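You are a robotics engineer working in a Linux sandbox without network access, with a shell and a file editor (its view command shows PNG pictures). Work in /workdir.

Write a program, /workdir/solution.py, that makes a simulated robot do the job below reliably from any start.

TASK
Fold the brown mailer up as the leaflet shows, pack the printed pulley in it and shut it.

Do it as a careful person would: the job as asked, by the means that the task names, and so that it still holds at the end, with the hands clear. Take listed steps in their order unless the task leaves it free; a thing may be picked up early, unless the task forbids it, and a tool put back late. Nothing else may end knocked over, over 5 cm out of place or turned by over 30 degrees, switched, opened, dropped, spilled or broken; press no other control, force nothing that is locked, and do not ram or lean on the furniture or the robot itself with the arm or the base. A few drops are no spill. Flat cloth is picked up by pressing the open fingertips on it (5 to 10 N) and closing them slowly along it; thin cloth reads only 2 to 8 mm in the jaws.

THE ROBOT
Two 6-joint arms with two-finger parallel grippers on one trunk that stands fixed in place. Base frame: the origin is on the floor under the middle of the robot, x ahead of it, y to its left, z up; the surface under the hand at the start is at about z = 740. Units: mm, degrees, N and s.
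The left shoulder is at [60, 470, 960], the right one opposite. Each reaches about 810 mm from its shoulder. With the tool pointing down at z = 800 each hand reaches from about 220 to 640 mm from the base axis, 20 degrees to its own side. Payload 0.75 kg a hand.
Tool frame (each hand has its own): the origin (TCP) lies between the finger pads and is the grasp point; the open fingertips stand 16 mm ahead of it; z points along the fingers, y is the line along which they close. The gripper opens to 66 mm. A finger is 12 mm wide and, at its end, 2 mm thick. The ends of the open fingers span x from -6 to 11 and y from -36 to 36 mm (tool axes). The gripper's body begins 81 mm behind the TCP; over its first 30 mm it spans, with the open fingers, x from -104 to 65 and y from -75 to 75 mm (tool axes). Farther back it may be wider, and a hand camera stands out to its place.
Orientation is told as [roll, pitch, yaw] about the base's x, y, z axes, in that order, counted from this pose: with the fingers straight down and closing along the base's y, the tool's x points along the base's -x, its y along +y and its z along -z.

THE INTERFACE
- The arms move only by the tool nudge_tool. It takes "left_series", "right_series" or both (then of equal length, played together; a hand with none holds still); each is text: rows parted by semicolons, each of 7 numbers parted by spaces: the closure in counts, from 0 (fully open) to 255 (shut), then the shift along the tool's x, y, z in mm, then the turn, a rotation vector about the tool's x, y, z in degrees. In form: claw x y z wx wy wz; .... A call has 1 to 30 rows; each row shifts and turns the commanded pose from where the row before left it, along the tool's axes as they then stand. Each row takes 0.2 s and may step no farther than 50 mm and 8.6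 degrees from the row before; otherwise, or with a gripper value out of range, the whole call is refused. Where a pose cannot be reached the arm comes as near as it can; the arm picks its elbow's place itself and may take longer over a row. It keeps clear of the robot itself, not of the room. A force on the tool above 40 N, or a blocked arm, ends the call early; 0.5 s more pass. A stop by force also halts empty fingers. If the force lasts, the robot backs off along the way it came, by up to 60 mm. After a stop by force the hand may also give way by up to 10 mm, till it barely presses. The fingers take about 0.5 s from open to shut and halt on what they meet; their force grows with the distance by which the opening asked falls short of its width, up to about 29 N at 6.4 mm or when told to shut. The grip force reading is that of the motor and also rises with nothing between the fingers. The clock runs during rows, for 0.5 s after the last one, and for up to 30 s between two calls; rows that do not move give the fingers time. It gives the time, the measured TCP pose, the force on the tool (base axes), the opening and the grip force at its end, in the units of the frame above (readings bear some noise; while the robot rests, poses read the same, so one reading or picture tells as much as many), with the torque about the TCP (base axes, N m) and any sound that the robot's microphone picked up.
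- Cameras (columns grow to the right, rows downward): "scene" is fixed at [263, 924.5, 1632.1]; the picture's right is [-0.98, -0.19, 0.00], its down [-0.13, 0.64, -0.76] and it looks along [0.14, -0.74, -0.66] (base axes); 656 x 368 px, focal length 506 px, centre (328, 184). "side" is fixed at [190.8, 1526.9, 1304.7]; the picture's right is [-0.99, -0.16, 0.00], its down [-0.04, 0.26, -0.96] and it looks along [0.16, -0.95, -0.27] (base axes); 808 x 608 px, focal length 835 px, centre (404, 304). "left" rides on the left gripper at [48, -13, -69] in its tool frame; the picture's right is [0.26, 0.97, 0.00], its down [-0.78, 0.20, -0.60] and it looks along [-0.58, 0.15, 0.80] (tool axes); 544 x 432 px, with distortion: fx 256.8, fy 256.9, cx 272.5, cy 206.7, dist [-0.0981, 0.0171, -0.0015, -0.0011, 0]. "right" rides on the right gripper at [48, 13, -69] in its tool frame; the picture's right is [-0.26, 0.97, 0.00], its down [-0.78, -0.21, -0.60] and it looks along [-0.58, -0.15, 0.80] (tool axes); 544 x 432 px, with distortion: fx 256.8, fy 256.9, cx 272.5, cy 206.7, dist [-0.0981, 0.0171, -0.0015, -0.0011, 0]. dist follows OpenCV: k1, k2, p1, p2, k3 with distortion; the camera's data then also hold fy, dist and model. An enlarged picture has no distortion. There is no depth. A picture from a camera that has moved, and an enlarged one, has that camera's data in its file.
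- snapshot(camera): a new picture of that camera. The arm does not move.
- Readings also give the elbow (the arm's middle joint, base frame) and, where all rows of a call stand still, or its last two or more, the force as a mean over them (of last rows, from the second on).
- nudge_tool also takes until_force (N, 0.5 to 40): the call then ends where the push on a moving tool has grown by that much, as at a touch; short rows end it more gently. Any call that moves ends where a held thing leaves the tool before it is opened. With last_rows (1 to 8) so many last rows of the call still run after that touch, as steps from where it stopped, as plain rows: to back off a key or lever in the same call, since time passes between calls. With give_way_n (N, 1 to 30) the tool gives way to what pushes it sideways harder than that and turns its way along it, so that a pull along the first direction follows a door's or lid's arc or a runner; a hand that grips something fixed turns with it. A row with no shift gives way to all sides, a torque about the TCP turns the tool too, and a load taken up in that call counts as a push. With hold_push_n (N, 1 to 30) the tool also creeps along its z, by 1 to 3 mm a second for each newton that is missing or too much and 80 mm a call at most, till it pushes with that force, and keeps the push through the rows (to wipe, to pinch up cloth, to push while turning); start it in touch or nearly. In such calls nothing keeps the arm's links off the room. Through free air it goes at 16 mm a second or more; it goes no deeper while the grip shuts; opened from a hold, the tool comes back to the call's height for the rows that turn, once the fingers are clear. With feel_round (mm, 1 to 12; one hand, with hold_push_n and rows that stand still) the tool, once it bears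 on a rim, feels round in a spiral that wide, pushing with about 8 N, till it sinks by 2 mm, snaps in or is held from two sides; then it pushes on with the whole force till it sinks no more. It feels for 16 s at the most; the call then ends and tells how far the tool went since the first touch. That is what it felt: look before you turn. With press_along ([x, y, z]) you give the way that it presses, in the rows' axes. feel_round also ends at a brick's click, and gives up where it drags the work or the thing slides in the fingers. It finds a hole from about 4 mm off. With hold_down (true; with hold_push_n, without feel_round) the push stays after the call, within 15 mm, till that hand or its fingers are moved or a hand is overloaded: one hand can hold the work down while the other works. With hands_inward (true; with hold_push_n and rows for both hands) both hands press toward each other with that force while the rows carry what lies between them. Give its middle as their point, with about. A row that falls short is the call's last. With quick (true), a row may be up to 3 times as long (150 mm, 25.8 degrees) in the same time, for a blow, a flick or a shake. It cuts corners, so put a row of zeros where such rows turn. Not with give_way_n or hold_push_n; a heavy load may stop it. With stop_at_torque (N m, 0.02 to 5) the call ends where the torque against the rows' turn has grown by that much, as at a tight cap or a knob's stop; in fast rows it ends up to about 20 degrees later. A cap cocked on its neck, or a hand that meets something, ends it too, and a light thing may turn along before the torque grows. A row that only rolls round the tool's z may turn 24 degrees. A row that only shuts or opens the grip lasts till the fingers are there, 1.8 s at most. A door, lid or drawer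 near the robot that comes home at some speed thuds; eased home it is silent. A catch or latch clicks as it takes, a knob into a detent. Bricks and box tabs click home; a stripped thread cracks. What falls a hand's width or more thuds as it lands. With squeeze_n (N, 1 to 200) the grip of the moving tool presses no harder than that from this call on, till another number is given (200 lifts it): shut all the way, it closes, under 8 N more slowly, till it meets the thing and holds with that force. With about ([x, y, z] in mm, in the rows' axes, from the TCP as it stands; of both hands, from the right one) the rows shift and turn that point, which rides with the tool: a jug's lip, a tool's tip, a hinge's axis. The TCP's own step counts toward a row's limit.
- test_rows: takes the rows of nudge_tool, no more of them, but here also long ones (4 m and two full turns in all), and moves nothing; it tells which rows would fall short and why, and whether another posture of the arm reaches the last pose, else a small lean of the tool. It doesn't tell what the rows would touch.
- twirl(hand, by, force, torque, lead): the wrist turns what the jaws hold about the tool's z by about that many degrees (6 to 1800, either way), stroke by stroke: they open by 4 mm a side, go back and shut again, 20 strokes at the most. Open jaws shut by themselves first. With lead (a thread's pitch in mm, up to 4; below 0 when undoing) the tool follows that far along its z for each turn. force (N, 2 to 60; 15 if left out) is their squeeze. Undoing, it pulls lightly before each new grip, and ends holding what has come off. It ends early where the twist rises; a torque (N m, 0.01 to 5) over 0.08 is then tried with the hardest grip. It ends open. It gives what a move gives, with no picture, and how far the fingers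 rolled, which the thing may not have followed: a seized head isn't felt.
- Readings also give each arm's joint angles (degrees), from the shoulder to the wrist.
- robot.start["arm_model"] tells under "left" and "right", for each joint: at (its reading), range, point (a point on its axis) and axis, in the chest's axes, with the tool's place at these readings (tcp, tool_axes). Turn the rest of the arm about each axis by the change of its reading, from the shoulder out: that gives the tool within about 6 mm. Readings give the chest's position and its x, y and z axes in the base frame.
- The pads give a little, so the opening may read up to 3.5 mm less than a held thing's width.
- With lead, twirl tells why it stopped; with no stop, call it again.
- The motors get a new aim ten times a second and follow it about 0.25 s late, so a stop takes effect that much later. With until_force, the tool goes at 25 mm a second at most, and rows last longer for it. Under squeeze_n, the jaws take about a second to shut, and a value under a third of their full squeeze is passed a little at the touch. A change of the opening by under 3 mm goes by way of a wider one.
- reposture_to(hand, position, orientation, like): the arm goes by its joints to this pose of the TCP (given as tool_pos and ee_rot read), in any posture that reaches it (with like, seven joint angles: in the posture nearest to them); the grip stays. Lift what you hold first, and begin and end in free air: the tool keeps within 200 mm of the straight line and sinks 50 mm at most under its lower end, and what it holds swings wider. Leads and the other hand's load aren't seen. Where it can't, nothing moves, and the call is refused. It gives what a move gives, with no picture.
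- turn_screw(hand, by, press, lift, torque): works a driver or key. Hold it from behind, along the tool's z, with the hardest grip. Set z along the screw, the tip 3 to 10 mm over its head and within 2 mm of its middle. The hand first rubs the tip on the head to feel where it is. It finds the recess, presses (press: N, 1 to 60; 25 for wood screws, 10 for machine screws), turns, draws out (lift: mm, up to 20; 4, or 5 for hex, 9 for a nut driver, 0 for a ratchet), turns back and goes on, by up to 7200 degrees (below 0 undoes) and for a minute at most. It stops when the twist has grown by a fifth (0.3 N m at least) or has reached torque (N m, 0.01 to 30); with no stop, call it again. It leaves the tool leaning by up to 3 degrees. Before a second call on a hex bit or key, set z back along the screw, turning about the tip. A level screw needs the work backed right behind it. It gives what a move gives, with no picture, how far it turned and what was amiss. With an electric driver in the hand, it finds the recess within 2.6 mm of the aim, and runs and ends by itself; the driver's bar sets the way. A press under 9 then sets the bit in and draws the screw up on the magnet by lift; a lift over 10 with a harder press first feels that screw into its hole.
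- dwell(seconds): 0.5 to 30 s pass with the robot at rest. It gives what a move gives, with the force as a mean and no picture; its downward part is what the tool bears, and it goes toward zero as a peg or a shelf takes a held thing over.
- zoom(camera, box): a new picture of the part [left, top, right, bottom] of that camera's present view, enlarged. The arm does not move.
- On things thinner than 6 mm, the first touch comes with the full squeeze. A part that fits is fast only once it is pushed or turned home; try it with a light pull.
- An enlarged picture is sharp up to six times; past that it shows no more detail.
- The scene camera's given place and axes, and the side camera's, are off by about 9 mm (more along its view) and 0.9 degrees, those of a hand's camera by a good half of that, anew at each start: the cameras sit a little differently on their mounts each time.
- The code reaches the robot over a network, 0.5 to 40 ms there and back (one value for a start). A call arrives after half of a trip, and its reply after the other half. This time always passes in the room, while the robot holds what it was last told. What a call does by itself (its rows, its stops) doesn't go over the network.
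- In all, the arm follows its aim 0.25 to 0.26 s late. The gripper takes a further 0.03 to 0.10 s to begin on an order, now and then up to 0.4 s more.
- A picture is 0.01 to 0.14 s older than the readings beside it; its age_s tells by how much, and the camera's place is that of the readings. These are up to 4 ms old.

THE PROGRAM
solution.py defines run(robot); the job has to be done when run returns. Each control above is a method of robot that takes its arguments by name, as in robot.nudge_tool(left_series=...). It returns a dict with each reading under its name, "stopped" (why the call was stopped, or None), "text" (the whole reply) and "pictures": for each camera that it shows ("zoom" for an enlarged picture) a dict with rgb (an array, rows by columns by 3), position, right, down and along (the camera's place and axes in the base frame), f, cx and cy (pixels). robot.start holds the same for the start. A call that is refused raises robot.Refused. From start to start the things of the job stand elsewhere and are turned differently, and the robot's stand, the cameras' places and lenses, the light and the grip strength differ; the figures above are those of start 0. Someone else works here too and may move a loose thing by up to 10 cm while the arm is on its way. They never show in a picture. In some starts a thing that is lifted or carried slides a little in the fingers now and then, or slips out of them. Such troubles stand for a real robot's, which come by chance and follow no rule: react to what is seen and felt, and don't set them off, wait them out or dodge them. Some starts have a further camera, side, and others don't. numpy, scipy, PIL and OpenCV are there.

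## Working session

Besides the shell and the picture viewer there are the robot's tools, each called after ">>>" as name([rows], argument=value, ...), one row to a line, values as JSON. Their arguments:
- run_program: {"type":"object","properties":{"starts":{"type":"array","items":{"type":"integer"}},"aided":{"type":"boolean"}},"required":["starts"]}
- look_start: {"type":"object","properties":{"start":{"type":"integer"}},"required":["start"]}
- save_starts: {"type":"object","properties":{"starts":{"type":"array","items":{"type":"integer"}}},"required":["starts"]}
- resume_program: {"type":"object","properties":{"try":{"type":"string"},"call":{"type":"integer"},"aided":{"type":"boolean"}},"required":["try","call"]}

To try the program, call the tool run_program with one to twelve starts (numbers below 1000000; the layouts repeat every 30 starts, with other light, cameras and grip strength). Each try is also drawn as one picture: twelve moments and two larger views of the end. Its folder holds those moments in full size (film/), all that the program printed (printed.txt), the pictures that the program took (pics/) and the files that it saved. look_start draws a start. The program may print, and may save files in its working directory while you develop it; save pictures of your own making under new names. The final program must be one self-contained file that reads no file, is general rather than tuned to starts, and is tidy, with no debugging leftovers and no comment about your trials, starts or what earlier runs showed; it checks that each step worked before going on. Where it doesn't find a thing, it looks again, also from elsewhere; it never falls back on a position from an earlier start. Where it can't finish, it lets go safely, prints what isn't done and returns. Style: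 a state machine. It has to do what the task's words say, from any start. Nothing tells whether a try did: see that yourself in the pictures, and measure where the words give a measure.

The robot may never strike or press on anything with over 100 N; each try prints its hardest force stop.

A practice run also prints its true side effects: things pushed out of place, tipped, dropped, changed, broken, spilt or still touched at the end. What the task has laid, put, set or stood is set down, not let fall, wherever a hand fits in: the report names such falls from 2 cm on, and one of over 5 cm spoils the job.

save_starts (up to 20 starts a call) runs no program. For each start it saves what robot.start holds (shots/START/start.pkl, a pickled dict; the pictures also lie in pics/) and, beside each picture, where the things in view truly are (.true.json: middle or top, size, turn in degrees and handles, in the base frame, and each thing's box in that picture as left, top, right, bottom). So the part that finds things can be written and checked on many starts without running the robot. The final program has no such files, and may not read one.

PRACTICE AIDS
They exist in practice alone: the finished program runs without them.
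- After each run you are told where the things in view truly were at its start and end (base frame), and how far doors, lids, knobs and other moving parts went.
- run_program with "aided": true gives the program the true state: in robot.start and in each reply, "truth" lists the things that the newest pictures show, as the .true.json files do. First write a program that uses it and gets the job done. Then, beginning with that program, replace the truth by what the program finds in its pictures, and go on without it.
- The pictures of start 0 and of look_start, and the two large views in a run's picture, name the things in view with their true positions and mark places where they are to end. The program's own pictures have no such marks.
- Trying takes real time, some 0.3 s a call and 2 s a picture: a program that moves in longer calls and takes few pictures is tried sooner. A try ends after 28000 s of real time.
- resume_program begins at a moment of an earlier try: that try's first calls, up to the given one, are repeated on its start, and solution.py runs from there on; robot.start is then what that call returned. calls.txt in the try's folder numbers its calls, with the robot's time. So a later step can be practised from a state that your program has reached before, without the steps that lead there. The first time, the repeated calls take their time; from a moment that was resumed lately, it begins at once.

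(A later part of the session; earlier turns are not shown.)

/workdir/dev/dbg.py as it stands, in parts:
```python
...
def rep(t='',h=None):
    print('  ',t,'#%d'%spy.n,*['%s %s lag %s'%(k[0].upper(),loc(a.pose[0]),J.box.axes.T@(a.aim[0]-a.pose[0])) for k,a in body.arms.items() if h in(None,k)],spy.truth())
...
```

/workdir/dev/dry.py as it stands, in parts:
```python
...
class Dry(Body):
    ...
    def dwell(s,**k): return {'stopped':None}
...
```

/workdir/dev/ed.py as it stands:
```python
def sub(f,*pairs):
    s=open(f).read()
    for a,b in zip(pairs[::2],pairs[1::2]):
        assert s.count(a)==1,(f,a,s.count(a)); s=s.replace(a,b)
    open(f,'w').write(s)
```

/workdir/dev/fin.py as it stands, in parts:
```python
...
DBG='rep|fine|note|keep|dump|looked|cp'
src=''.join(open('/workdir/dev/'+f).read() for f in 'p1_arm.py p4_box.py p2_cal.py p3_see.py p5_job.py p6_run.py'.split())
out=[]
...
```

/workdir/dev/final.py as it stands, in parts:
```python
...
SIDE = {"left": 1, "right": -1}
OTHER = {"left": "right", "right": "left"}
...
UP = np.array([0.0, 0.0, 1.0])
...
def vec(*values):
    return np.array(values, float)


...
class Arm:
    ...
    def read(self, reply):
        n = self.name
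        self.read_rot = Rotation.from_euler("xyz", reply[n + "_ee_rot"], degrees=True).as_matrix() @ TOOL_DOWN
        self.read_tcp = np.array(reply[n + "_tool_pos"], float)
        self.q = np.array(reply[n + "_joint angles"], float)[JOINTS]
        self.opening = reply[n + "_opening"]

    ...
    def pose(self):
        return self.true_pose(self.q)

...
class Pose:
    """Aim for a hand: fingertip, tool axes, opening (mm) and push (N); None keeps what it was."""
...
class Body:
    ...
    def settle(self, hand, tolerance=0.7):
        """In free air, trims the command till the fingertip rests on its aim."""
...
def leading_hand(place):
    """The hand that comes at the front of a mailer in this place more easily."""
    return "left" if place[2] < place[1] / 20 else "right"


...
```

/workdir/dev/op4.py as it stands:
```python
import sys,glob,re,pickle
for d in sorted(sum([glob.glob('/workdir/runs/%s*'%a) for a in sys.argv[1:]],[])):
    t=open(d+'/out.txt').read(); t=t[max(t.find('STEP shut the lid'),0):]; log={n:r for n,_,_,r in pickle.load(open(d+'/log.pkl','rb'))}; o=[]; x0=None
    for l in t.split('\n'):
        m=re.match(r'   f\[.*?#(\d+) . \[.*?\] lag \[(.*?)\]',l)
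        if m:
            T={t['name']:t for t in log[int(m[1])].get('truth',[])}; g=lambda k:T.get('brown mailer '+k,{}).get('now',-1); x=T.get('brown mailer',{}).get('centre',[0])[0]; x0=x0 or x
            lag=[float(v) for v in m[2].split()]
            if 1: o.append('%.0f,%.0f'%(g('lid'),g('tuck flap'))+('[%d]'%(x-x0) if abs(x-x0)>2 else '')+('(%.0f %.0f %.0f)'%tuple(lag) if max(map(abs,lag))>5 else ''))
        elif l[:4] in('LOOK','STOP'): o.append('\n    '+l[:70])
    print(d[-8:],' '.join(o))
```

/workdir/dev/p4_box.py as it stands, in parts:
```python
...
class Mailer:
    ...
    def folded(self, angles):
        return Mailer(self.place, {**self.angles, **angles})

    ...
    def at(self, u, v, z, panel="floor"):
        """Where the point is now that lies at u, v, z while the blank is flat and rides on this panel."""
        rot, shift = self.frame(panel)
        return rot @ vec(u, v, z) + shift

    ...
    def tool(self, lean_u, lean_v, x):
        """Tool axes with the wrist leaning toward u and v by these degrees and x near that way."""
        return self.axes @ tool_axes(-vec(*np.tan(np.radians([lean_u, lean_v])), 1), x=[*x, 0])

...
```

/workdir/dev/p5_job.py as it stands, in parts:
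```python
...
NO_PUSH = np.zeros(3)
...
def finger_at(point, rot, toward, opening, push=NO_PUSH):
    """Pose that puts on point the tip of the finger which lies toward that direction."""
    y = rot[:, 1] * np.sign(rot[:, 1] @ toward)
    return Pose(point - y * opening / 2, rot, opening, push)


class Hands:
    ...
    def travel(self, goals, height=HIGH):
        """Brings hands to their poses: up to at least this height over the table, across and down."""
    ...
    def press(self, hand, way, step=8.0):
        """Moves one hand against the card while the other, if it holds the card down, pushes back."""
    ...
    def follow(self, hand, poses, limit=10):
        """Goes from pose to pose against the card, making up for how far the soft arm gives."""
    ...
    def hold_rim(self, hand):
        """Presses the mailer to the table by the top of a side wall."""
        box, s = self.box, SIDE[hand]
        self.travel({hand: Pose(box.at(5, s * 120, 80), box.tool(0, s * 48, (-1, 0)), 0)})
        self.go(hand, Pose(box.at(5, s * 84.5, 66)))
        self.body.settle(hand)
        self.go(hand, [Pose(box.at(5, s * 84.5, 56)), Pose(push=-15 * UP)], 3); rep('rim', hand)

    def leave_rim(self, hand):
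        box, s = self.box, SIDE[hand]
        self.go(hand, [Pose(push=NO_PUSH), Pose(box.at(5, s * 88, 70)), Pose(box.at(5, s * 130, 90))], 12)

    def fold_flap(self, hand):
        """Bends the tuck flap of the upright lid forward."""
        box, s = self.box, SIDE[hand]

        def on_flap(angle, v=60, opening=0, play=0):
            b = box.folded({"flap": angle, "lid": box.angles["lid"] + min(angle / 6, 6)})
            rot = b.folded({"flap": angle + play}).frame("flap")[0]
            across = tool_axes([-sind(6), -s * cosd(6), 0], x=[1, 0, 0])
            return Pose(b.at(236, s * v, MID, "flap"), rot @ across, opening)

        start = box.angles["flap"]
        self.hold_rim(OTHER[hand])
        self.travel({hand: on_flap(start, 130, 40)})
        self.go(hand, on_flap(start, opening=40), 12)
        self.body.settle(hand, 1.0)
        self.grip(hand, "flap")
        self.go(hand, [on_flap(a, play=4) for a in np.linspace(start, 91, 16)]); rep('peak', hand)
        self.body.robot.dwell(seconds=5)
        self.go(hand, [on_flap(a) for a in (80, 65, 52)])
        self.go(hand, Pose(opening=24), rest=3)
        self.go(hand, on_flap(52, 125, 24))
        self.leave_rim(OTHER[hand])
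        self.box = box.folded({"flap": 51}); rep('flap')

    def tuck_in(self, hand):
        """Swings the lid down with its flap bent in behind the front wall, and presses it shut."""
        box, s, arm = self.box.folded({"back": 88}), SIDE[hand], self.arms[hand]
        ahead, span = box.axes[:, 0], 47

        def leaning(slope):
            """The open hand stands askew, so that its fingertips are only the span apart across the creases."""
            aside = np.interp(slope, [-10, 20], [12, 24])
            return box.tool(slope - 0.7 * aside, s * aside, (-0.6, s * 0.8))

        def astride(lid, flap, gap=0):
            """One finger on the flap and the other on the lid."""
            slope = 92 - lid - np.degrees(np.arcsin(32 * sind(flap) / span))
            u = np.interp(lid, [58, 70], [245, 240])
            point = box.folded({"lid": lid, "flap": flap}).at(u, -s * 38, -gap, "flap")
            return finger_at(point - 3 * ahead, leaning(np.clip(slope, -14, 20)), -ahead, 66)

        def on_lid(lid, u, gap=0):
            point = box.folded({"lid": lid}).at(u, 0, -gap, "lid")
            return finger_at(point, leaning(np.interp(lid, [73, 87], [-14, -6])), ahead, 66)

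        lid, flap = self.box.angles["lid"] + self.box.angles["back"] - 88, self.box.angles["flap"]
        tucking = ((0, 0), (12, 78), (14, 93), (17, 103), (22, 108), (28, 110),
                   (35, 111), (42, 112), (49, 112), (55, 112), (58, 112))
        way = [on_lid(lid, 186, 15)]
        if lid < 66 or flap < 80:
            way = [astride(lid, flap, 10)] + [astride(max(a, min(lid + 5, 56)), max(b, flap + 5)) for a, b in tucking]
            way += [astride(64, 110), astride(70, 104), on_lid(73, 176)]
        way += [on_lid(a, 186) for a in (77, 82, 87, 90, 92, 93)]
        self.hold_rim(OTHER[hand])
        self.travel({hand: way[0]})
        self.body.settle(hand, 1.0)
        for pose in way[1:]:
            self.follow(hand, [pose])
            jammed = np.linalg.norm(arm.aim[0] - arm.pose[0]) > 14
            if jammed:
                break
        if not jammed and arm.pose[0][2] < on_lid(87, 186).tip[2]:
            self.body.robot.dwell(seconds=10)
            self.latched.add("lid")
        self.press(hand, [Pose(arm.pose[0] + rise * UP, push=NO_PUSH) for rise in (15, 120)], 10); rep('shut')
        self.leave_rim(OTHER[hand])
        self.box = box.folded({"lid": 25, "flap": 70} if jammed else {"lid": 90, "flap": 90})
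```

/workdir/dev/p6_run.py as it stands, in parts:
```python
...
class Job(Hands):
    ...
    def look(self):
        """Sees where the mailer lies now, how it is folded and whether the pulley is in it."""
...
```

```bash
cd /workdir/dev; cat multi.py; cat mk.py; cat ed.py; cat /tmp/g.py; cat t.py | head -40; nproc
```

```text
# builds a solution that picks its checkpoint by the clock of robot.start
import sys,base64,pickle,subprocess
subprocess.run(['sh','/workdir/dev/x.sh',sys.argv[1]])
def state_key(r): return tuple(np.ravel([[p['position'],100*np.array(p['along'])] for p in r['pictures'].values()])[:6].tolist())
import numpy as np
D={}
for a in sys.argv[2:]:
    run,n=a.split(':'); d='/workdir/runs/'+run; b=open(f'{d}/cp_{n}.pkl','rb').read(); S=pickle.loads(b)
    r=[e[3] for e in pickle.load(open(d+'/log.pkl','rb')) if e[0]==S['n']]
    D[state_key(r[0])]=base64.b64encode(b); print(run,S['n'])
open('/workdir/solution.py','a').write('\nSTATES=%r\n'%D)
import sys,base64,pickle
o=''
for f in sys.argv[1:]:
    if f.endswith('.pkl'):
        b=open(f,'rb').read(); o+='\nSTATE=%r\n'%base64.b64encode(b); print('resume at call',pickle.loads(b)['n'])
    else: o+=open('/workdir/dev/'+f).read()
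open('/workdir/solution.py','w').write(o); compile(o,'s','exec')
def sub(f,*pairs):
    s=open(f).read()
    for a,b in zip(pairs[::2],pairs[1::2]):
        assert s.count(a)==1,(f,a,s.count(a)); s=s.replace(a,b)
    open(f,'w').write(s)
import sys; sys.path.insert(0,'/workdir/dev')
from dry import *
for place in [(364,-20,-5),(364,20,5),(345,-35,-8),(385,-45,-2),(340,0,-12)]:
    b,J=new(place); J.box=J.box.folded({n:90 for n in NAMES if n not in('floor','lid','flap')}).folded({'flap':52,'lid':5}); J.done.add('packed')
    J.tuck_in(leading_hand(place)); print(place,{k:(round(float(v[0])),)+(v[1] if k in('hands','limit') else ()) for k,v in b.worst.items() if '>' not in k})
from dry import *
import dry
WORLDS={7:dict(leaflet=(561,-530,-123),pulley=(533,20)),8:dict(leaflet=(700,-400,-120),pulley=(593,118))}
if len(sys.argv)>2: WORLD.update(WORLDS.get(int(sys.argv[2]),{}))
only=sys.argv[3] if len(sys.argv)>3 else ''
real=Dry.nudge_tool
def skip(s,**k):
    for h,Q in s.queue.items():
        if Q: a=s.arms[h]; a.q,_,a.claw=Q[-1]; a.opening=max(5.5,66*(1-a.claw/255))
    s.queue={h:[] for h in HANDS}; s.clicks=2; return {'stopped':None}
for place in eval(sys.argv[1]):
    b,J=new(place); print('#####',place)
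    while (st:=J.steps_left()):
        name,_,f,*args=st[0]; on=re.search(only,name); Dry.nudge_tool=real if on else skip
        if 'pulley' in name:
            p=vec(*WORLD['pulley'],744)
            if on: J.travel({'left':J.before_pulley('left',p,120)},0); J.travel({'left':J.before_pulley('left',p,50)},0); J.pack('left',p)
            J.done.add('packed')
        else: J.tries[name]+=1; f(*args)
        b.worst={k:v for k,v in b.worst.items() if on and not('>' in k and v[1][0] in('tip','finger') and not v[1][1].startswith('tr@'))}
        b.report(name); J.travel(J.look_poses()); b.report(' look')
2
```

```bash
cd /workdir/dev; mkdir -p old/v61; cp p*.py old/v61/; python3 - <<'EOF'
from ed import sub
sub('p5_job.py',
'leaning(np.clip(slope, -14, 20))','leaning(np.clip(slope, -14, 7))',
'''        tucking = ((0, 0), (12, 78), (14, 93), (17, 103), (22, 108), (28, 110),
                   (35, 111), (42, 112), (49, 112), (55, 112), (58, 112))''',
'''        tucking = ((0, 0), (12, 78), (14, 93), (15, 105), (17, 113), (21, 115), (28, 115),
                   (35, 114), (42, 113), (49, 112), (55, 112), (58, 112))''',
'jammed = np.linalg.norm(arm.aim[0] - arm.pose[0]) > 14','jammed = np.linalg.norm((arm.aim[0] - arm.pose[0]) * vec(0.6, 0.6, 1)) > 13',
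'''        self.leave_rim(OTHER[hand])
        self.box = box.folded({"lid": 25''','''        if "lid" in self.latched:
            self.square_up(hand)
        self.leave_rim(OTHER[hand])
        self.box = box.folded({"lid": 25''')
open('p5_job.py','a').write('''
    def square_up(self, hand):
        """Pushes the back wall of the shut mailer upright."""
        box, s = self.box, SIDE[hand]
        self.travel({hand: Pose(box.at(75, s * 10, 42), box.tool(5, s * 25, (0, -s)), 0)}, 0)
        self.press(hand, [Pose(box.at(57, s * 10, 42)), Pose(push=-7 * box.axes[:, 0])], 4)
        self.body.robot.dwell(seconds=3); rep('square', hand)
        self.press(hand, [Pose(push=NO_PUSH), Pose(box.at(75, s * 10, 44)), Pose(box.at(70, s * 30, 100))], 10); rep('squared', hand)
''')
EOF
python3 /tmp/g.py; cat e1.py; cat > e11.py <<'EOF'
def exp():
    J.tuck_in(leading_hand(J.places[1])); J.doubts=['lid','flap']; J.look()
EOF
python3 multi.py e11.py 074_start135:441 074_start127:515 074_start121:461 074_start1020:$(ls ../runs/074_start1020 | grep -o 'cp_[0-9]*' | cut -c4- | sort -n | tail -2 | head -1)
```

```text
(364, -20, -5) {'leanr': (0,), 'speed': (-12,), 'miss': (0,), 'q5': (35,), 'limit': (14, 'l', 2, 'tr@square_up:558'), 'hands': (28, np.str_('mount'), np.str_('rail'), 'tuck_in:542'), 'table': (65,), 'stand': (55,), 'leaflet': (138,), 'leanl': (0,)}
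(364, 20, 5) {'leanl': (0,), 'speed': (-12,), 'miss': (0,), 'q5': (35,), 'limit': (14, 'r', 2, 'tr@square_up:558'), 'hands': (28, np.str_('rail'), np.str_('mount'), 'tuck_in:542'), 'table': (65,), 'stand': (55,), 'leaflet': (138,), 'leanr': (0,)}
(345, -35, -8) {'leanr': (0,), 'speed': (-11,), 'miss': (0,), 'q5': (33,), 'limit': (12, 'l', 2, 'tr@square_up:558'), 'hands': (28, np.str_('mount'), np.str_('rail'), 'tuck_in:542'), 'table': (65,), 'stand': (36,), 'leaflet': (152,), 'leanl': (-1,)}
(385, -45, -2) {'leanl': (0,), 'speed': (-10,), 'miss': (0,), 'q5': (35,), 'limit': (23, 'r', 2, 'tr@square_up:558'), 'hands': (28, np.str_('rail'), np.str_('mount'), 'tuck_in:542'), 'table': (65,), 'stand': (74,), 'leaflet': (128,), 'leanr': (0,)}
(340, 0, -12) {'leanr': (0,), 'speed': (-11,), 'miss': (0,), 'q5': (27,), 'limit': (17, 'l', 2, 'tr@square_up:558'), 'hands': (28, np.str_('mount'), np.str_('rail'), 'tuck_in:542'), 'table': (65,), 'stand': (31,), 'leaflet': (153,), 'leanl': (0,)}
def exp():
    body.reply=spy.dwell(seconds=0.5); body.take(body.reply); body.anchor()
    J.run(J.choose)
TRIES_PER_STEP=4; TROUBLES_IN_ALL=4
074_start135 441
074_start127 515
074_start121 461
074_start1020 504
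```

>>> resume_program(try="074_start135", call=441, aided=true)

```text
start 135: the program ran to its end; ended at 982 s after 43 calls; force stops 0; side effects: none; picture: runs/075_start135/film.png
truly, at the start (base frame, mm): brown mailer middle [260.0, 38.0, 741.0], turned -75.0 degrees; printed pulley middle [498.0, 308.0, 756.0], turned -69.0 degrees; brown mailer inside top [264.0, 39.0, 743.0], turned -75.0 degrees; brown mailer right outer wall middle [289.0, -73.0, 741.0], turned to -0.0 degrees (shut 90.0, open 0.0); brown mailer back wall middle [338.0, 59.0, 741.0], turned to -0.0 degrees (shut 90.0, open 0.0); order tray middle [498.0, 308.0, 745.0], turned -69.0 degrees; brown mailer right back ear middle [364.0, -47.0, 741.0], turned to 0.0 degrees (shut 90.0, open 0.0); brown mailer right wall top middle [296.0, -102.0, 741.0], turned to 0.0 degrees (shut 90.0, open 0.0); brown mailer front wall middle [182.0, 18.0, 741.0], turned to 0.0 degrees (shut 90.0, open 0.0); brown mailer right front ear middle [211.0, -87.0, 741.0], turned to -0.0 degrees (shut 90.0, open 0.0); brown mailer right inner wall middle [304.0, -130.0, 741.0], turned to 0.0 degrees (shut 90.0, open 0.0); brown mailer lid middle [414.0, 79.0, 741.0], turned to -0.0 degrees (shut 90.0, open 0.0); brown mailer right lid wing middle [439.0, -14.0, 741.0], turned to 0.0 degrees (shut 90.0, open 0.0); brown mailer left outer wall middle [231.0, 149.0, 741.0], turned to -0.0 degrees (shut 90.0, open 0.0); brown mailer left back ear middle [309.0, 163.0, 741.0], turned to 0.0 degrees (shut 90.0, open 0.0); brown mailer left front ear middle [156.0, 123.0, 741.0], turned to -0.0 degrees (shut 90.0, open 0.0)
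truly, at the end (base frame, mm): brown mailer middle [333.0, -54.0, 741.0], turned -75.0 degrees; printed pulley middle [341.0, -53.0, 755.0], turned -141.0 degrees; brown mailer inside top [337.0, -53.0, 743.0], turned -75.0 degrees; brown mailer right wall top middle [355.0, -136.0, 794.0], turned to 94.8 degrees (shut 90.0, open 0.0); brown mailer left wall top middle [310.0, 28.0, 795.0], turned to 87.9 degrees (shut 90.0, open 0.0); brown mailer right front ear middle [325.0, -144.0, 767.0], turned to 89.5 degrees (shut 90.0, open 0.0); brown mailer right lid wing middle [353.0, -128.0, 773.0], turned to 91.3 degrees (shut 90.0, open 0.0); brown mailer right outer wall middle [356.0, -139.0, 768.0], turned to 89.5 degrees (shut 90.0, open 0.0); brown mailer right inner wall middle [354.0, -132.0, 768.0], turned to 84.4 degrees (shut 90.0, open 0.0); brown mailer lid middle [333.0, -54.0, 792.0], turned to 91.1 degrees (shut 90.0, open 0.0); brown mailer left outer wall middle [309.0, 32.0, 768.0], turned to 89.5 degrees (shut 90.0, open 0.0); brown mailer left lid wing middle [313.0, 19.0, 773.0], turned to 93.2 degrees (shut 90.0, open 0.0); brown mailer left back ear middle [339.0, 36.0, 766.0], turned to 89.5 degrees (shut 90.0, open 0.0); brown mailer left inner wall middle [311.0, 25.0, 769.0], turned to 91.3 degrees (shut 90.0, open 0.0); brown mailer right back ear middle [384.0, -128.0, 766.0], turned to 89.5 degrees (shut 90.0, open 0.0); brown mailer front wall middle [280.0, -68.0, 768.0], turned to 89.0 degrees (shut 90.0, open 0.0)
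truly, parts that move: brown mailer right outer wall turns from 90 (shut) to 0 (open) degrees: -0 at the start, -0.1 to 90.5 on the way, 89.5 at the end; brown mailer back wall turns from 90 (shut) to 0 (open) degrees: -0 at the start, -0 to 91.4 on the way, 91.4 at the end; brown mailer right back ear turns from 90 (shut) to 0 (open) degrees: 0 at the start, -27.8 to 142.9 on the way, 89.5 at the end; brown mailer right wall top turns from 90 (shut) to 0 (open) degrees: 0 at the start, -0.9 to 98.1 on the way, 94.8 at the end; brown mailer front wall turns from 90 (shut) to 0 (open) degrees: 0 at the start, 0 to 140 on the way, 89 at the end; brown mailer right front ear turns from 90 (shut) to 0 (open) degrees: -0 at the start, -11.1 to 147.9 on the way, 89.5 at the end; brown mailer right inner wall turns from 90 (shut) to 0 (open) degrees: 0 at the start, 0 to 109.8 on the way, 84.4 at the end; brown mailer lid turns from 90 (shut) to 0 (open) degrees: -0 at the start, -0.1 to 94.5 on the way, 91.1 at the end
```

>>> resume_program(try="074_start127", call=515, aided=true)

```text
start 127: the program ran to its end; ended at 1104 s after 46 calls; force stops 0; side effects: none; picture: runs/076_start127/film.png
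truly, at the start (base frame, mm): brown mailer middle [300.0, -136.0, 741.0], turned -117.0 degrees; printed pulley middle [533.0, 20.0, 756.0], turned 121.0 degrees; brown mailer inside top [304.0, -137.0, 743.0], turned -117.0 degrees; brown mailer right lid wing middle [400.0, -294.0, 741.0], turned to 0.0 degrees (shut 90.0, open 0.0); brown mailer right back ear middle [322.0, -268.0, 741.0], turned to 0.0 degrees (shut 90.0, open 0.0); mailer leaflet middle [561.0, -530.0, 873.0], turned -123.0 degrees; brown mailer lid middle [443.0, -207.0, 741.0], turned to -0.0 degrees (shut 90.0, open 0.0); brown mailer right wall top middle [235.0, -265.0, 741.0], turned to 0.0 degrees (shut 90.0, open 0.0); brown mailer right inner wall middle [222.0, -291.0, 741.0], turned to 0.0 degrees (shut 90.0, open 0.0); brown mailer right outer wall middle [249.0, -238.0, 741.0], turned to -0.0 degrees (shut 90.0, open 0.0); brown mailer tuck flap middle [510.0, -241.0, 741.0], turned to -0.0 degrees (shut 90.0, open 0.0); brown mailer back wall middle [372.0, -172.0, 741.0], turned to -0.0 degrees (shut 90.0, open 0.0); brown mailer right front ear middle [181.0, -197.0, 741.0], turned to -0.0 degrees (shut 90.0, open 0.0); brown mailer left lid wing middle [487.0, -122.0, 741.0], turned to 0.0 degrees (shut 90.0, open 0.0); brown mailer left back ear middle [420.0, -74.0, 741.0], turned to 0.0 degrees (shut 90.0, open 0.0); brown mailer front wall middle [229.0, -100.0, 741.0], turned to 0.0 degrees (shut 90.0, open 0.0)
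truly, at the end (base frame, mm): brown mailer middle [333.0, -52.0, 741.0], turned -66.0 degrees; printed pulley middle [344.0, -49.0, 755.0], turned -138.0 degrees; brown mailer inside top [337.0, -50.0, 743.0], turned -66.0 degrees; brown mailer right wall top middle [367.0, -130.0, 794.0], turned to 93.1 degrees (shut 90.0, open 0.0); brown mailer left wall top middle [299.0, 26.0, 795.0], turned to 84.6 degrees (shut 90.0, open 0.0); brown mailer right front ear middle [339.0, -142.0, 767.0], turned to 89.5 degrees (shut 90.0, open 0.0); brown mailer right lid wing middle [364.0, -122.0, 773.0], turned to 91.4 degrees (shut 90.0, open 0.0); brown mailer right outer wall middle [369.0, -133.0, 768.0], turned to 89.5 degrees (shut 90.0, open 0.0); brown mailer right inner wall middle [366.0, -126.0, 768.0], turned to 86.1 degrees (shut 90.0, open 0.0); brown mailer lid middle [334.0, -52.0, 792.0], turned to 91.4 degrees (shut 90.0, open 0.0); brown mailer left back ear middle [327.0, 38.0, 766.0], turned to 89.5 degrees (shut 90.0, open 0.0); brown mailer front wall middle [284.0, -73.0, 768.0], turned to 89.3 degrees (shut 90.0, open 0.0); brown mailer tuck flap middle [286.0, -72.0, 767.0], turned to 88.1 degrees (shut 90.0, open 0.0); brown mailer left outer wall middle [298.0, 29.0, 768.0], turned to 89.5 degrees (shut 90.0, open 0.0); brown mailer left lid wing middle [303.0, 18.0, 773.0], turned to 93.4 degrees (shut 90.0, open 0.0); brown mailer left inner wall middle [301.0, 23.0, 769.0], turned to 94.6 degrees (shut 90.0, open 0.0)
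truly, parts that move: brown mailer right lid wing turns from 90 (shut) to 0 (open) degrees: 0 at the start, -6.4 to 153.8 on the way, 91.4 at the end; brown mailer right back ear turns from 90 (shut) to 0 (open) degrees: 0 at the start, -22.4 to 144.7 on the way, 89.5 at the end; brown mailer lid turns from 90 (shut) to 0 (open) degrees: -0 at the start, -0.1 to 91.6 on the way, 91.4 at the end; brown mailer right wall top turns from 90 (shut) to 0 (open) degrees: 0 at the start, -1.2 to 95.3 on the way, 93.1 at the end; brown mailer right inner wall turns from 90 (shut) to 0 (open) degrees: 0 at the start, 0 to 109 on the way, 86.1 at the end; brown mailer right outer wall turns from 90 (shut) to 0 (open) degrees: -0 at the start, -2.2 to 90.6 on the way, 89.5 at the end; brown mailer tuck flap turns from 90 (shut) to 0 (open) degrees: -0 at the start, -11.5 to 116.5 on the way, 88.1 at the end; brown mailer back wall turns from 90 (shut) to 0 (open) degrees: -0 at the start, -0 to 91.2 on the way, 91.2 at the end
```

```bash
cd /workdir/dev; python3 op4.py 075 076; grep -hE "shut|square" ../runs/07[56]*/out.txt
```

```text
start135 12,57 15,76 17,84 20,97 22,105 23,108 30,107 32,106(-2 2 -6) 44,102 55,104 61,103 72,101(6 1 6) 77,98(6 1 9) 80,98(2 0 7) 77,97(-9 -5 3) 77,97(-13 -9 -0) 79,96(-8 -3 -5) 88,91 91,88 93,86 94,85 
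    LOOK #482 0.99 (333 -52 15) F=90 B=92 lid=91 flap=96 lfe=90 rfe=90 lbe
start127 14,56 18,71 20,85 22,94 23,104 27,109 30,108 30,107(-1 2 -7) 39,110(-2 -0 -7) 50,115 57,115 64,116 70,112(2 -1 6) 74,110 73,100(-6 -2 1) 75,100 78,99 85,94 88,92 91,88 92,88 
    LOOK #559 0.97 (334 -53 24) F=90 B=92 lid=92 flap=100 lfe=90 rfe=90 lb
   shut #473 L [-53 -21 166] lag [1.3 1.0 5] R [7 -81 56] lag [-2.3 -4 0.3] 
   square #476 L [33 3.0 39] lag [24 7 2.9] box 333,-54,15 t0 B=91 lid=91 lo=90 ri=84
   squared #477 L [68 30 99] lag [1.7 -0.0 1.0] flap=88
   shut #550 L [-52 -20 169] lag [-0.3 -0.1 1.6] R [6 -82 56] lag [-0.8 -2.7 -0.5] 
   square #553 L [24 -4 39] lag [33 14 3.0] box 334,-52,24 t0 lo=90 rt=95 ri=85
   squared #554 L [70 30 98] lag [0.5 -0.2 1.9] 
```

```bash
cd /workdir/dev; cp ../runs/074_start135/cp_441.pkl ../runs/075_start135/; cp ../runs/074_start127/cp_515.pkl ../runs/076_start127/; python3 op5.py 12 075 076
```

```text
075_start135 [357 -35 -5] {'back': 86, 'lid': 4, 'flap': 51}
  #451 L B86 12,57 F[248 -33 -0] L[218 8 -21] f[0.2 -0.5 0.5] lag[-0.7 -2.4 -0.5] Fr[-2 4 1]
  #452 L B86 15,76 F[247 -32 0] L[204 8 -14] f[-0.4 -0.6 -0.1] lag[-4 -1.7 -1.8] Fr[7 -7 2]
  #453 L B86 17,84 F[249 -34 0] L[197 5 -10] f[-0.1 -1.0 -2.1] lag[-0.9 0.3 -5] Fr[6 -5 2]
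  #454 L B86 20,97 F[250 -34 1] L[185 5 -9] f[0.6 -1.5 -2.2] lag[2.7 0.3 0.4] Fr[-2 3 4]
  #455 L B86 22,105 F[244 -45 1] L[179 3 -7] f[1.0 -1.2 -1.7] lag[4 2.3 1.4] Fr[2 -2 6]
  #456 L B86 23,108 F[244 -45 1] L[176 3 -7] f[0.5 -0.4 -1.8] lag[-0.1 2.3 -1.2] Fr[4 -7 3]
  #457 L B86 30,107 F[245 -45 0] L[173 3 -2] f[0.5 0.1 -2.4] lag[1.5 2.7 -1.9] Fr[4 -7 2]
  #458 L B87 32,106 F[245 -45 0] L[171 3 0] f[0.4 0.4 -5] lag[-1.6 2.4 -6] Fr[4 -7 5]
  #459 L B88 44,102 F[237 -44 -0] L[169 4 1] f[1.4 -0.7 -7] lag[2.2 1.3 -5] Fr[2 -4 5]
  #460 L B88 55,104 F[232 -44 1] L[166 4 0] f[2.0 -1.1 -9] lag[1.7 1.4 -3] Fr[-0 -3 5]
  #461 L B88 61,103 F[233 -44 1] L[166 5 1] f[2.7 -1.6 -10] lag[2.8 1.1 -1.3] Fr[-0 -4 5]
  #462 L B87 72,101 F[228 -43 0] L[167 5 0] f[3 -1.1 -7] lag[6 0.9 6] Fr[-4 -2 8]
076_start127 [365 -25 -4] {'back': 86, 'lid': 6, 'flap': 50}
  #528 L B85 14,56 F[248 -32 1] L[217 8 -20] f[-0.6 0.2 0.5] lag[-2.8 -2.5 -0.1] Fr[8 -9 1]
  #529 L B85 18,71 F[247 -32 0] L[205 7 -14] f[-0.3 -0.5 -0.9] lag[-1.4 -1.3 -3.0] Fr[6 -6 3]
  #530 L B85 20,85 F[246 -33 -0] L[196 6 -12] f[-0.2 -1.0 -2.4] lag[-1.5 -0.5 -3] Fr[4 -6 3]
  #531 L B85 22,94 F[247 -34 -0] L[188 6 -11] f[0.4 -1.7 -4] lag[0.5 0.1 -4] Fr[1 2 6]
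  #532 L B85 23,104 F[242 -45 -0] L[181 3 -8] f[0.6 -1.3 -4] lag[2.6 2.6 -0.9] Fr[1 2 6]
  #533 L B85 27,109 F[244 -46 -1] L[175 2 -5] f[0.6 -0.4 -3] lag[4 4 1.7] Fr[4 -6 4]
  #534 L B85 30,108 F[249 -45 -1] L[172 3 2] f[0.5 0.3 -3] lag[2.2 2.5 0.1] Fr[4 -7 4]
  #535 L B87 30,107 F[249 -45 -1] L[172 3 3] f[0.5 0.4 -6] lag[-1.4 2.5 -7] Fr[4 -9 4]
  #536 L B88 39,110 F[242 -42 -1] L[167 6 2] f[1.2 -0.9 -9] lag[-1.7 -0.3 -7] Fr[3 -4 4]
  #537 L B88 50,115 F[238 -41 -1] L[163 7 2] f[1.4 -1.6 -10] lag[-1.6 -1.1 -2.5] Fr[2 -4 7]
  #538 L B88 57,115 F[238 -42 -1] L[164 7 2] f[1.9 -2.4 -11] lag[0.5 -0.9 -1.3] Fr[0 -1 5]
  #539 L B88 64,116 F[236 -41 -2] L[162 7 2] f[1.7 -2.1 -8] lag[1.6 -1.0 4] Fr[-2 2 9]
```

```bash
cd /workdir/dev; python3 - <<'EOF'
s=open('p5_job.py').read(); s=s[:s.index('    def tuck_in')]+'''    def tuck_in(self, hand):
        """Swings the lid down with its flap bent in behind the front wall, and presses it shut."""
        box, s, arm = self.box.folded({"back": 88}), SIDE[hand], self.arms[hand]
        ahead = box.axes[:, 0]

        def leaning(slope):
            """The open hand stands askew, which brings its fingertips closer together across the creases."""
            aside = np.interp(slope, [-10, 20], [12, 24])
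            return box.tool(slope - 0.7 * aside, s * aside, (-0.6, s * 0.8))

        def astride(lid, flap, gap=0):
            """A corner of one finger on the flap, and the other finger behind the lid."""
            rot = leaning(np.clip(51 - lid, -14, 7))
            point = box.folded({"lid": lid, "flap": flap}).at(238, -s * 43, -gap, "flap")
            return finger_at(point + 6 * rot[:, 0], rot, -ahead, 66)

        def on_lid(lid, u, gap=0):
            point = box.folded({"lid": lid}).at(u, 0, -gap, "lid")
            return finger_at(point, leaning(np.interp(lid, [75, 87], [-14, -6])), ahead, 66)

        lid, flap = self.box.angles["lid"] + self.box.angles["back"] - 88, self.box.angles["flap"]
        tucking = ((0, 0, 5), (10, 78, 3), (13, 93, 1), (15, 105, 0), (17, 114, 0), (21, 118, 0), (28, 118, 0),
                   (35, 118, 0), (42, 118, 0), (49, 118, 0), (55, 118, 0), (60, 118, 0), (66, 117, 0), (72, 113, 0))
        way = [on_lid(lid, 186, 15)]
        if lid < 66 or flap < 80:
            way = [astride(lid, flap, 15)]
            way += [astride(max(a, min(lid + 5, 56)), max(b, flap + 5), gap) for a, b, gap in tucking]
            way += [on_lid(75, 174)]
        way += [on_lid(a, 186) for a in (78, 82, 87, 91)]
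        self.hold_rim(OTHER[hand])
        self.travel({hand: way[0]})
        self.body.settle(hand, 1.0)
        for pose in way[1:]:
            self.follow(hand, [pose])
            jammed = np.linalg.norm((arm.aim[0] - arm.pose[0]) * vec(0.6, 0.6, 1)) > 13
            if jammed:
                break
        else:
            self.press(hand, [Pose(push=-6 * UP), Pose(push=-8 * UP - 3 * ahead)]); rep('drag')
            self.body.robot.dwell(seconds=10); rep('dragged')
            if arm.pose[0][2] < on_lid(87, 186).tip[2]:
                self.latched.add("lid")
        self.press(hand, [Pose(arm.pose[0] + rise * UP, push=NO_PUSH) for rise in (0, 15, 120)], 10); rep('shut')
        self.leave_rim(OTHER[hand])
        self.box = box.folded({"lid": 25, "flap": 70} if jammed else {"lid": 90, "flap": 90})
'''
open('p5_job.py','w').write(s)
EOF
python3 /tmp/g.py; python3 multi.py e11.py 074_start135:441 074_start127:515 074_start121:461 074_start1020:504 060_start50011:439
```

```text
(364, -20, -5) {'leanr': (0,), 'speed': (-11,), 'miss': (0,), 'q5': (35,), 'limit': (23, 'l', 2, 'tr@tuck_in:539'), 'hands': (26, np.str_('mount'), np.str_('rail'), 'tuck_in:542'), 'table': (65,), 'stand': (56,), 'leaflet': (197,), 'leanl': (-1,)}
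(364, 20, 5) {'leanl': (0,), 'speed': (-11,), 'miss': (0,), 'q5': (35,), 'limit': (23, 'r', 2, 'tr@tuck_in:539'), 'hands': (26, np.str_('rail'), np.str_('mount'), 'tuck_in:542'), 'table': (65,), 'stand': (56,), 'leaflet': (197,), 'leanr': (-1,)}
(345, -35, -8) {'leanr': (0,), 'speed': (-12,), 'miss': (0,), 'q5': (33,), 'limit': (23, 'l', 2, 'tr@tuck_in:539'), 'hands': (26, np.str_('mount'), np.str_('rail'), 'tuck_in:542'), 'table': (65,), 'stand': (37,), 'leaflet': (223,), 'leanl': (-2,)}
(385, -45, -2) {'leanl': (0,), 'speed': (-10,), 'miss': (0,), 'q5': (36,), 'limit': (32, 'l', 2, 'hold_rim:479'), 'hands': (26, np.str_('rail'), np.str_('mount'), 'tuck_in:542'), 'table': (65,), 'stand': (76,), 'leaflet': (158,), 'leanr': (0,)}
(340, 0, -12) {'leanr': (0,), 'speed': (-12,), 'miss': (0,), 'q5': (27,), 'limit': (29, 'l', 2, 'tr@tuck_in:539'), 'hands': (26, np.str_('mount'), np.str_('rail'), 'tuck_in:542'), 'table': (65,), 'stand': (33,), 'leaflet': (239,), 'leanl': (0,)}
074_start135 441
074_start127 515
074_start121 461
074_start1020 504
060_start50011 439
```

>>> resume_program(try="074_start135", call=441, aided=true)

```text
start 135: the program ran to its end; ended at 965 s after 40 calls; force stops 0; side effects: none; picture: runs/077_start135/film.png
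truly, at the start (base frame, mm): brown mailer middle [260.0, 38.0, 741.0], turned -75.0 degrees; printed pulley middle [498.0, 308.0, 756.0], turned -69.0 degrees; brown mailer inside top [264.0, 39.0, 743.0], turned -75.0 degrees; brown mailer right outer wall middle [289.0, -73.0, 741.0], turned to -0.0 degrees (shut 90.0, open 0.0); brown mailer back wall middle [338.0, 59.0, 741.0], turned to -0.0 degrees (shut 90.0, open 0.0); order tray middle [498.0, 308.0, 745.0], turned -69.0 degrees; brown mailer right back ear middle [364.0, -47.0, 741.0], turned to 0.0 degrees (shut 90.0, open 0.0); brown mailer right wall top middle [296.0, -102.0, 741.0], turned to 0.0 degrees (shut 90.0, open 0.0); brown mailer front wall middle [182.0, 18.0, 741.0], turned to 0.0 degrees (shut 90.0, open 0.0); brown mailer right front ear middle [211.0, -87.0, 741.0], turned to -0.0 degrees (shut 90.0, open 0.0); brown mailer right inner wall middle [304.0, -130.0, 741.0], turned to 0.0 degrees (shut 90.0, open 0.0); brown mailer lid middle [414.0, 79.0, 741.0], turned to -0.0 degrees (shut 90.0, open 0.0); brown mailer right lid wing middle [439.0, -14.0, 741.0], turned to 0.0 degrees (shut 90.0, open 0.0); brown mailer left outer wall middle [231.0, 149.0, 741.0], turned to -0.0 degrees (shut 90.0, open 0.0); brown mailer left back ear middle [309.0, 163.0, 741.0], turned to 0.0 degrees (shut 90.0, open 0.0); brown mailer left front ear middle [156.0, 123.0, 741.0], turned to -0.0 degrees (shut 90.0, open 0.0)
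truly, at the end (base frame, mm): brown mailer middle [357.0, -35.0, 741.0], turned -95.0 degrees; printed pulley middle [365.0, -38.0, 755.0], turned -159.0 degrees; brown mailer right wall top middle [350.0, -120.0, 794.0], turned to 91.3 degrees (shut 90.0, open 0.0); brown mailer left wall top middle [364.0, 50.0, 795.0], turned to 88.0 degrees (shut 90.0, open 0.0); brown mailer right lid wing middle [351.0, -112.0, 773.0], turned to 91.4 degrees (shut 90.0, open 0.0); brown mailer left front ear middle [333.0, 52.0, 767.0], turned to 89.5 degrees (shut 90.0, open 0.0); brown mailer right outer wall middle [350.0, -124.0, 768.0], turned to 89.5 degrees (shut 90.0, open 0.0); brown mailer right inner wall middle [350.0, -116.0, 768.0], turned to 88.0 degrees (shut 90.0, open 0.0); brown mailer left outer wall middle [364.0, 53.0, 768.0], turned to 89.5 degrees (shut 90.0, open 0.0); brown mailer left lid wing middle [363.0, 40.0, 773.0], turned to 93.3 degrees (shut 90.0, open 0.0); brown mailer left inner wall middle [364.0, 46.0, 769.0], turned to 91.2 degrees (shut 90.0, open 0.0); brown mailer left back ear middle [394.0, 47.0, 766.0], turned to 89.5 degrees (shut 90.0, open 0.0); brown mailer lid middle [357.0, -35.0, 792.0], turned to 91.2 degrees (shut 90.0, open 0.0); brown mailer front wall middle [303.0, -31.0, 768.0], turned to 89.1 degrees (shut 90.0, open 0.0); brown mailer tuck flap middle [306.0, -31.0, 767.0], turned to 88.3 degrees (shut 90.0, open 0.0); brown mailer back wall middle [410.0, -40.0, 768.0], turned to 91.3 degrees (shut 90.0, open 0.0)
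truly, parts that move: brown mailer right outer wall turns from 90 (shut) to 0 (open) degrees: -0 at the start, -0 to 90.5 on the way, 89.5 at the end; brown mailer back wall turns from 90 (shut) to 0 (open) degrees: -0 at the start, -0 to 91.3 on the way, 91.3 at the end; brown mailer right back ear turns from 90 (shut) to 0 (open) degrees: 0 at the start, 0 to 90.1 on the way, 89.5 at the end; brown mailer right wall top turns from 90 (shut) to 0 (open) degrees: 0 at the start, 0 to 92.5 on the way, 91.3 at the end; brown mailer front wall turns from 90 (shut) to 0 (open) degrees: 0 at the start, 0 to 89.3 on the way, 89.1 at the end; brown mailer right front ear turns from 90 (shut) to 0 (open) degrees: -0 at the start, -0 to -0 on the way, -0 at the end; brown mailer right inner wall turns from 90 (shut) to 0 (open) degrees: 0 at the start, 0 to 88.1 on the way, 88 at the end; brown mailer lid turns from 90 (shut) to 0 (open) degrees: -0 at the start, -0 to 91.4 on the way, 91.2 at the end
```

```bash
cd /workdir/dev; cp ../runs/074_start135/cp_441.pkl ../runs/077_start135/; python3 op5.py 22 077; grep -hE "shut|drag|LOOK" ../runs/077*/out.txt | cut -c1-150
```

```text
077_start135 [357 -35 -5] {'back': 86, 'lid': 4, 'flap': 51}
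  #454 L B86 10,52 F[243 -32 0] L[219 8 -27] f[-0.0 -0.8 -1.4] lag[-2.9 -3 -2.8] Fr[2 -1 1]
  #455 L B86 13,71 F[245 -35 0] L[208 5 -19] f[-0.2 -1.0 -3] lag[-2.5 -0.1 -4] Fr[7 -8 2]
  #456 L B86 17,84 F[244 -35 0] L[198 5 -16] f[0.5 -1.7 -5] lag[0.5 0.3 -5] Fr[7 -6 3]
  #457 L B86 20,98 F[244 -34 1] L[187 5 -14] f[1.2 -2.4 -6] lag[2.3 0.3 -1.4] Fr[2 -1 2]
  #458 L B86 20,104 F[237 -44 1] L[183 4 -14] f[1.6 -2.7 -7] lag[1.1 1.2 -3.0] Fr[3 -2 5]
  #459 L B86 24,107 F[238 -44 1] L[178 4 -13] f[2.0 -3.0 -8] lag[1.3 1.0 -2.4] Fr[3 -6 4]
  #460 L B86 31,110 F[238 -45 0] L[173 3 -9] f[2.2 -2.7 -9] lag[1.9 2.0 -0.9] Fr[4 -6 4]
  #461 L B86 33,110 F[247 -45 1] L[168 3 0] f[2.2 -2.2 -8] lag[1.8 1.7 0.5] Fr[4 -6 3]
  #462 L B86 34,110 F[246 -45 1] L[168 3 0] f[1.7 -2.0 -11] lag[-5 1.8 -9] Fr[3 -5 8]
  #463 L B86 51,107 F[238 -44 0] L[166 4 0] f[2.0 -2.0 -10] lag[2.7 1.3 -1.1] Fr[3 -8 5]
  #464 L B86 58,107 F[238 -44 0] L[167 4 1] f[2.4 -1.9 -9] lag[4 1.3 1.0] Fr[2 -8 2]
  #465 L B86 63,106 F[238 -44 -0] L[167 4 0] f[3 -2.1 -9] lag[5 1.1 1.7] Fr[-0 -2 4]
  #466 L B86 69,106 F[238 -43 0] L[166 4 1] f[3 -2.0 -8] lag[3 0.6 2.4] Fr[-1 -8 1]
  #467 L B86 72,110 F[238 -44 0] L[164 4 1] f[3 -2.1 -10] lag[-1.3 0.8 -4] Fr[-1 -3 7]
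  #468 L B90 72,104 F[233 -42 -0] L[167 6 1] f[1.6 -0.9 -8] lag[-7 -1.8 0.5] Fr[2 -9 2]
  #469 L B91 79,98 F[224 -34 -10] L[177 15 0] f[0.9 -2.4 -6] lag[-8 -10 5] Fr[4 -7 -1]
  #470 L B91 81,97 F[219 -39 -17] L[184 9 -0] f[1.3 -4 -7] lag[-1.6 -5 1.2] Fr[-3 7 3]
  #471 L B91 85,94 F[213 -45 -21] L[188 3 1] f[1.6 -4 -7] lag[1.9 1.0 -0.1] Fr[1 -0 4]
  #472 L B91 88,91 F[211 -45 -21] L[187 3 0] f[1.9 -4 -7] lag[1.4 1.0 -1.1] Fr[0 -1 3]
   drag #473 L [-54 -16 51] lag [5 -4 4] R [7 -83 56] lag [-2.0 -1.7 0.1] lid=91 flap=88
   dragged #474 L [-54 -16 51] lag [5 -4 4] R [7 -83 56] lag [-2.0 -1.7 0.1] 
   shut #475 L [-57 -17 173] lag [2.6 1.0 -1.8] R [7 -84 56] lag [-2.5 -0.9 -0.0] 
LOOK #479 0.99 (357 -33 -5) F=90 B=92 lid=94 flap=90 lfe=90 rfe=90 lbe=90 rbe=90 lo=90 lt=90 li=90 ro=90 rt=90 ri=90 lw=99 rw=97 | err [0.3 0.4 0.2] 
```

```bash
cd /workdir/dev; python3 - <<'EOF'
from ed import sub
sub('p5_job.py','rot = leaning(np.clip(51 - lid, -14, 7))','rot = leaning(np.clip(50 - lid, -14, np.interp(flap, [90, 122], [10, 33])))',
'''((0, 0, 5), (10, 78, 3), (13, 93, 1), (15, 105, 0), (17, 114, 0), (21, 118, 0), (28, 118, 0),
                   (35, 118, 0), (42, 118, 0), (49, 118, 0), (55, 118, 0), (60, 118, 0), (66, 117, 0), (72, 113, 0))''',
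'''((0, 0, 5), (8, 78, 3), (10, 93, 1), (11, 105, 0), (12, 115, 0), (13, 122, 0), (17, 122, 0),
                   *((a, 122, 0) for a in range(23, 66, 6)), (72, 116, 0))''')
EOF
python3 /tmp/g.py; python3 multi.py e11.py 074_start135:441 074_start127:515 074_start121:461 074_start1020:504 060_start50011:439
```

```text
(364, -20, -5) {'leanr': (0,), 'speed': (-11,), 'miss': (0,), 'q5': (35,), 'limit': (16, 'l', 2, 'tuck_in:542'), 'hands': (26, np.str_('mount'), np.str_('rail'), 'tuck_in:542'), 'table': (65,), 'stand': (56,), 'leaflet': (197,), 'leanl': (-5,)}
(364, 20, 5) {'leanl': (0,), 'speed': (-11,), 'miss': (0,), 'q5': (35,), 'limit': (16, 'r', 2, 'tuck_in:542'), 'hands': (26, np.str_('rail'), np.str_('mount'), 'tuck_in:542'), 'table': (65,), 'stand': (56,), 'leaflet': (197,), 'leanr': (-5,)}
(345, -35, -8) {'leanr': (0,), 'speed': (-11,), 'miss': (0,), 'q5': (33,), 'limit': (16, 'l', 2, 'tuck_in:542'), 'hands': (26, np.str_('mount'), np.str_('rail'), 'tuck_in:542'), 'table': (65,), 'stand': (37,), 'leaflet': (214,), 'leanl': (-6,)}
(385, -45, -2) {'leanl': (0,), 'speed': (-10,), 'miss': (0,), 'q5': (36,), 'limit': (23, 'r', 2, 'tuck_in:542'), 'hands': (26, np.str_('rail'), np.str_('mount'), 'tuck_in:542'), 'table': (65,), 'stand': (76,), 'leaflet': (158,), 'leanr': (0,)}
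(340, 0, -12) {'leanr': (0,), 'speed': (-13,), 'miss': (0,), 'q5': (27,), 'limit': (16, 'l', 2, 'tuck_in:542'), 'hands': (26, np.str_('mount'), np.str_('rail'), 'tuck_in:542'), 'table': (65,), 'stand': (33,), 'leaflet': (213,), 'leanl': (0,)}
074_start135 441
074_start127 515
074_start121 461
074_start1020 504
060_start50011 439
```

>>> resume_program(try="074_start135", call=441, aided=true)

```text
start 135: the program ran to its end; ended at 965 s after 42 calls; force stops 0; side effects: none; picture: runs/078_start135/film.png
truly, at the start (base frame, mm): brown mailer middle [260.0, 38.0, 741.0], turned -75.0 degrees; printed pulley middle [498.0, 308.0, 756.0], turned -69.0 degrees; brown mailer inside top [264.0, 39.0, 743.0], turned -75.0 degrees; brown mailer right outer wall middle [289.0, -73.0, 741.0], turned to -0.0 degrees (shut 90.0, open 0.0); brown mailer back wall middle [338.0, 59.0, 741.0], turned to -0.0 degrees (shut 90.0, open 0.0); order tray middle [498.0, 308.0, 745.0], turned -69.0 degrees; brown mailer right back ear middle [364.0, -47.0, 741.0], turned to 0.0 degrees (shut 90.0, open 0.0); brown mailer right wall top middle [296.0, -102.0, 741.0], turned to 0.0 degrees (shut 90.0, open 0.0); brown mailer front wall middle [182.0, 18.0, 741.0], turned to 0.0 degrees (shut 90.0, open 0.0); brown mailer right front ear middle [211.0, -87.0, 741.0], turned to -0.0 degrees (shut 90.0, open 0.0); brown mailer right inner wall middle [304.0, -130.0, 741.0], turned to 0.0 degrees (shut 90.0, open 0.0); brown mailer lid middle [414.0, 79.0, 741.0], turned to -0.0 degrees (shut 90.0, open 0.0); brown mailer right lid wing middle [439.0, -14.0, 741.0], turned to 0.0 degrees (shut 90.0, open 0.0); brown mailer left outer wall middle [231.0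, 149.0, 741.0], turned to -0.0 degrees (shut 90.0, open 0.0); brown mailer left back ear middle [309.0, 163.0, 741.0], turned to 0.0 degrees (shut 90.0, open 0.0); brown mailer left front ear middle [156.0, 123.0, 741.0], turned to -0.0 degrees (shut 90.0, open 0.0)
truly, at the end (base frame, mm): brown mailer middle [356.0, -35.0, 741.0], turned -94.0 degrees; printed pulley middle [364.0, -38.0, 755.0], turned -158.0 degrees; brown mailer right wall top middle [351.0, -120.0, 794.0], turned to 91.4 degrees (shut 90.0, open 0.0); brown mailer left wall top middle [361.0, 50.0, 795.0], turned to 87.9 degrees (shut 90.0, open 0.0); brown mailer left front ear middle [331.0, 52.0, 767.0], turned to 89.5 degrees (shut 90.0, open 0.0); brown mailer right lid wing middle [351.0, -112.0, 773.0], turned to 91.4 degrees (shut 90.0, open 0.0); brown mailer right outer wall middle [351.0, -124.0, 768.0], turned to 89.5 degrees (shut 90.0, open 0.0); brown mailer left outer wall middle [362.0, 53.0, 768.0], turned to 89.5 degrees (shut 90.0, open 0.0); brown mailer left lid wing middle [361.0, 41.0, 773.0], turned to 93.3 degrees (shut 90.0, open 0.0); brown mailer right inner wall middle [351.0, -116.0, 768.0], turned to 87.8 degrees (shut 90.0, open 0.0); brown mailer left inner wall middle [361.0, 46.0, 769.0], turned to 91.3 degrees (shut 90.0, open 0.0); brown mailer left back ear middle [391.0, 48.0, 766.0], turned to 89.5 degrees (shut 90.0, open 0.0); brown mailer lid middle [356.0, -35.0, 792.0], turned to 91.0 degrees (shut 90.0, open 0.0); brown mailer front wall middle [302.0, -32.0, 768.0], turned to 88.9 degrees (shut 90.0, open 0.0); brown mailer tuck flap middle [305.0, -32.0, 767.0], turned to 88.5 degrees (shut 90.0, open 0.0); brown mailer back wall middle [409.0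, -39.0, 768.0], turned to 91.4 degrees (shut 90.0, open 0.0)
truly, parts that move: brown mailer right outer wall turns from 90 (shut) to 0 (open) degrees: -0 at the start, -0 to 90.5 on the way, 89.5 at the end; brown mailer back wall turns from 90 (shut) to 0 (open) degrees: -0 at the start, -0 to 91.5 on the way, 91.4 at the end; brown mailer right back ear turns from 90 (shut) to 0 (open) degrees: 0 at the start, 0 to 90.1 on the way, 89.5 at the end; brown mailer right wall top turns from 90 (shut) to 0 (open) degrees: 0 at the start, 0 to 92.6 on the way, 91.4 at the end; brown mailer front wall turns from 90 (shut) to 0 (open) degrees: 0 at the start, 0 to 89.3 on the way, 88.9 at the end; brown mailer right front ear turns from 90 (shut) to 0 (open) degrees: -0 at the start, -0 to -0 on the way, -0 at the end; brown mailer right inner wall turns from 90 (shut) to 0 (open) degrees: 0 at the start, 0 to 88.1 on the way, 87.8 at the end; brown mailer lid turns from 90 (shut) to 0 (open) degrees: -0 at the start, -0 to 91.1 on the way, 91 at the end
```

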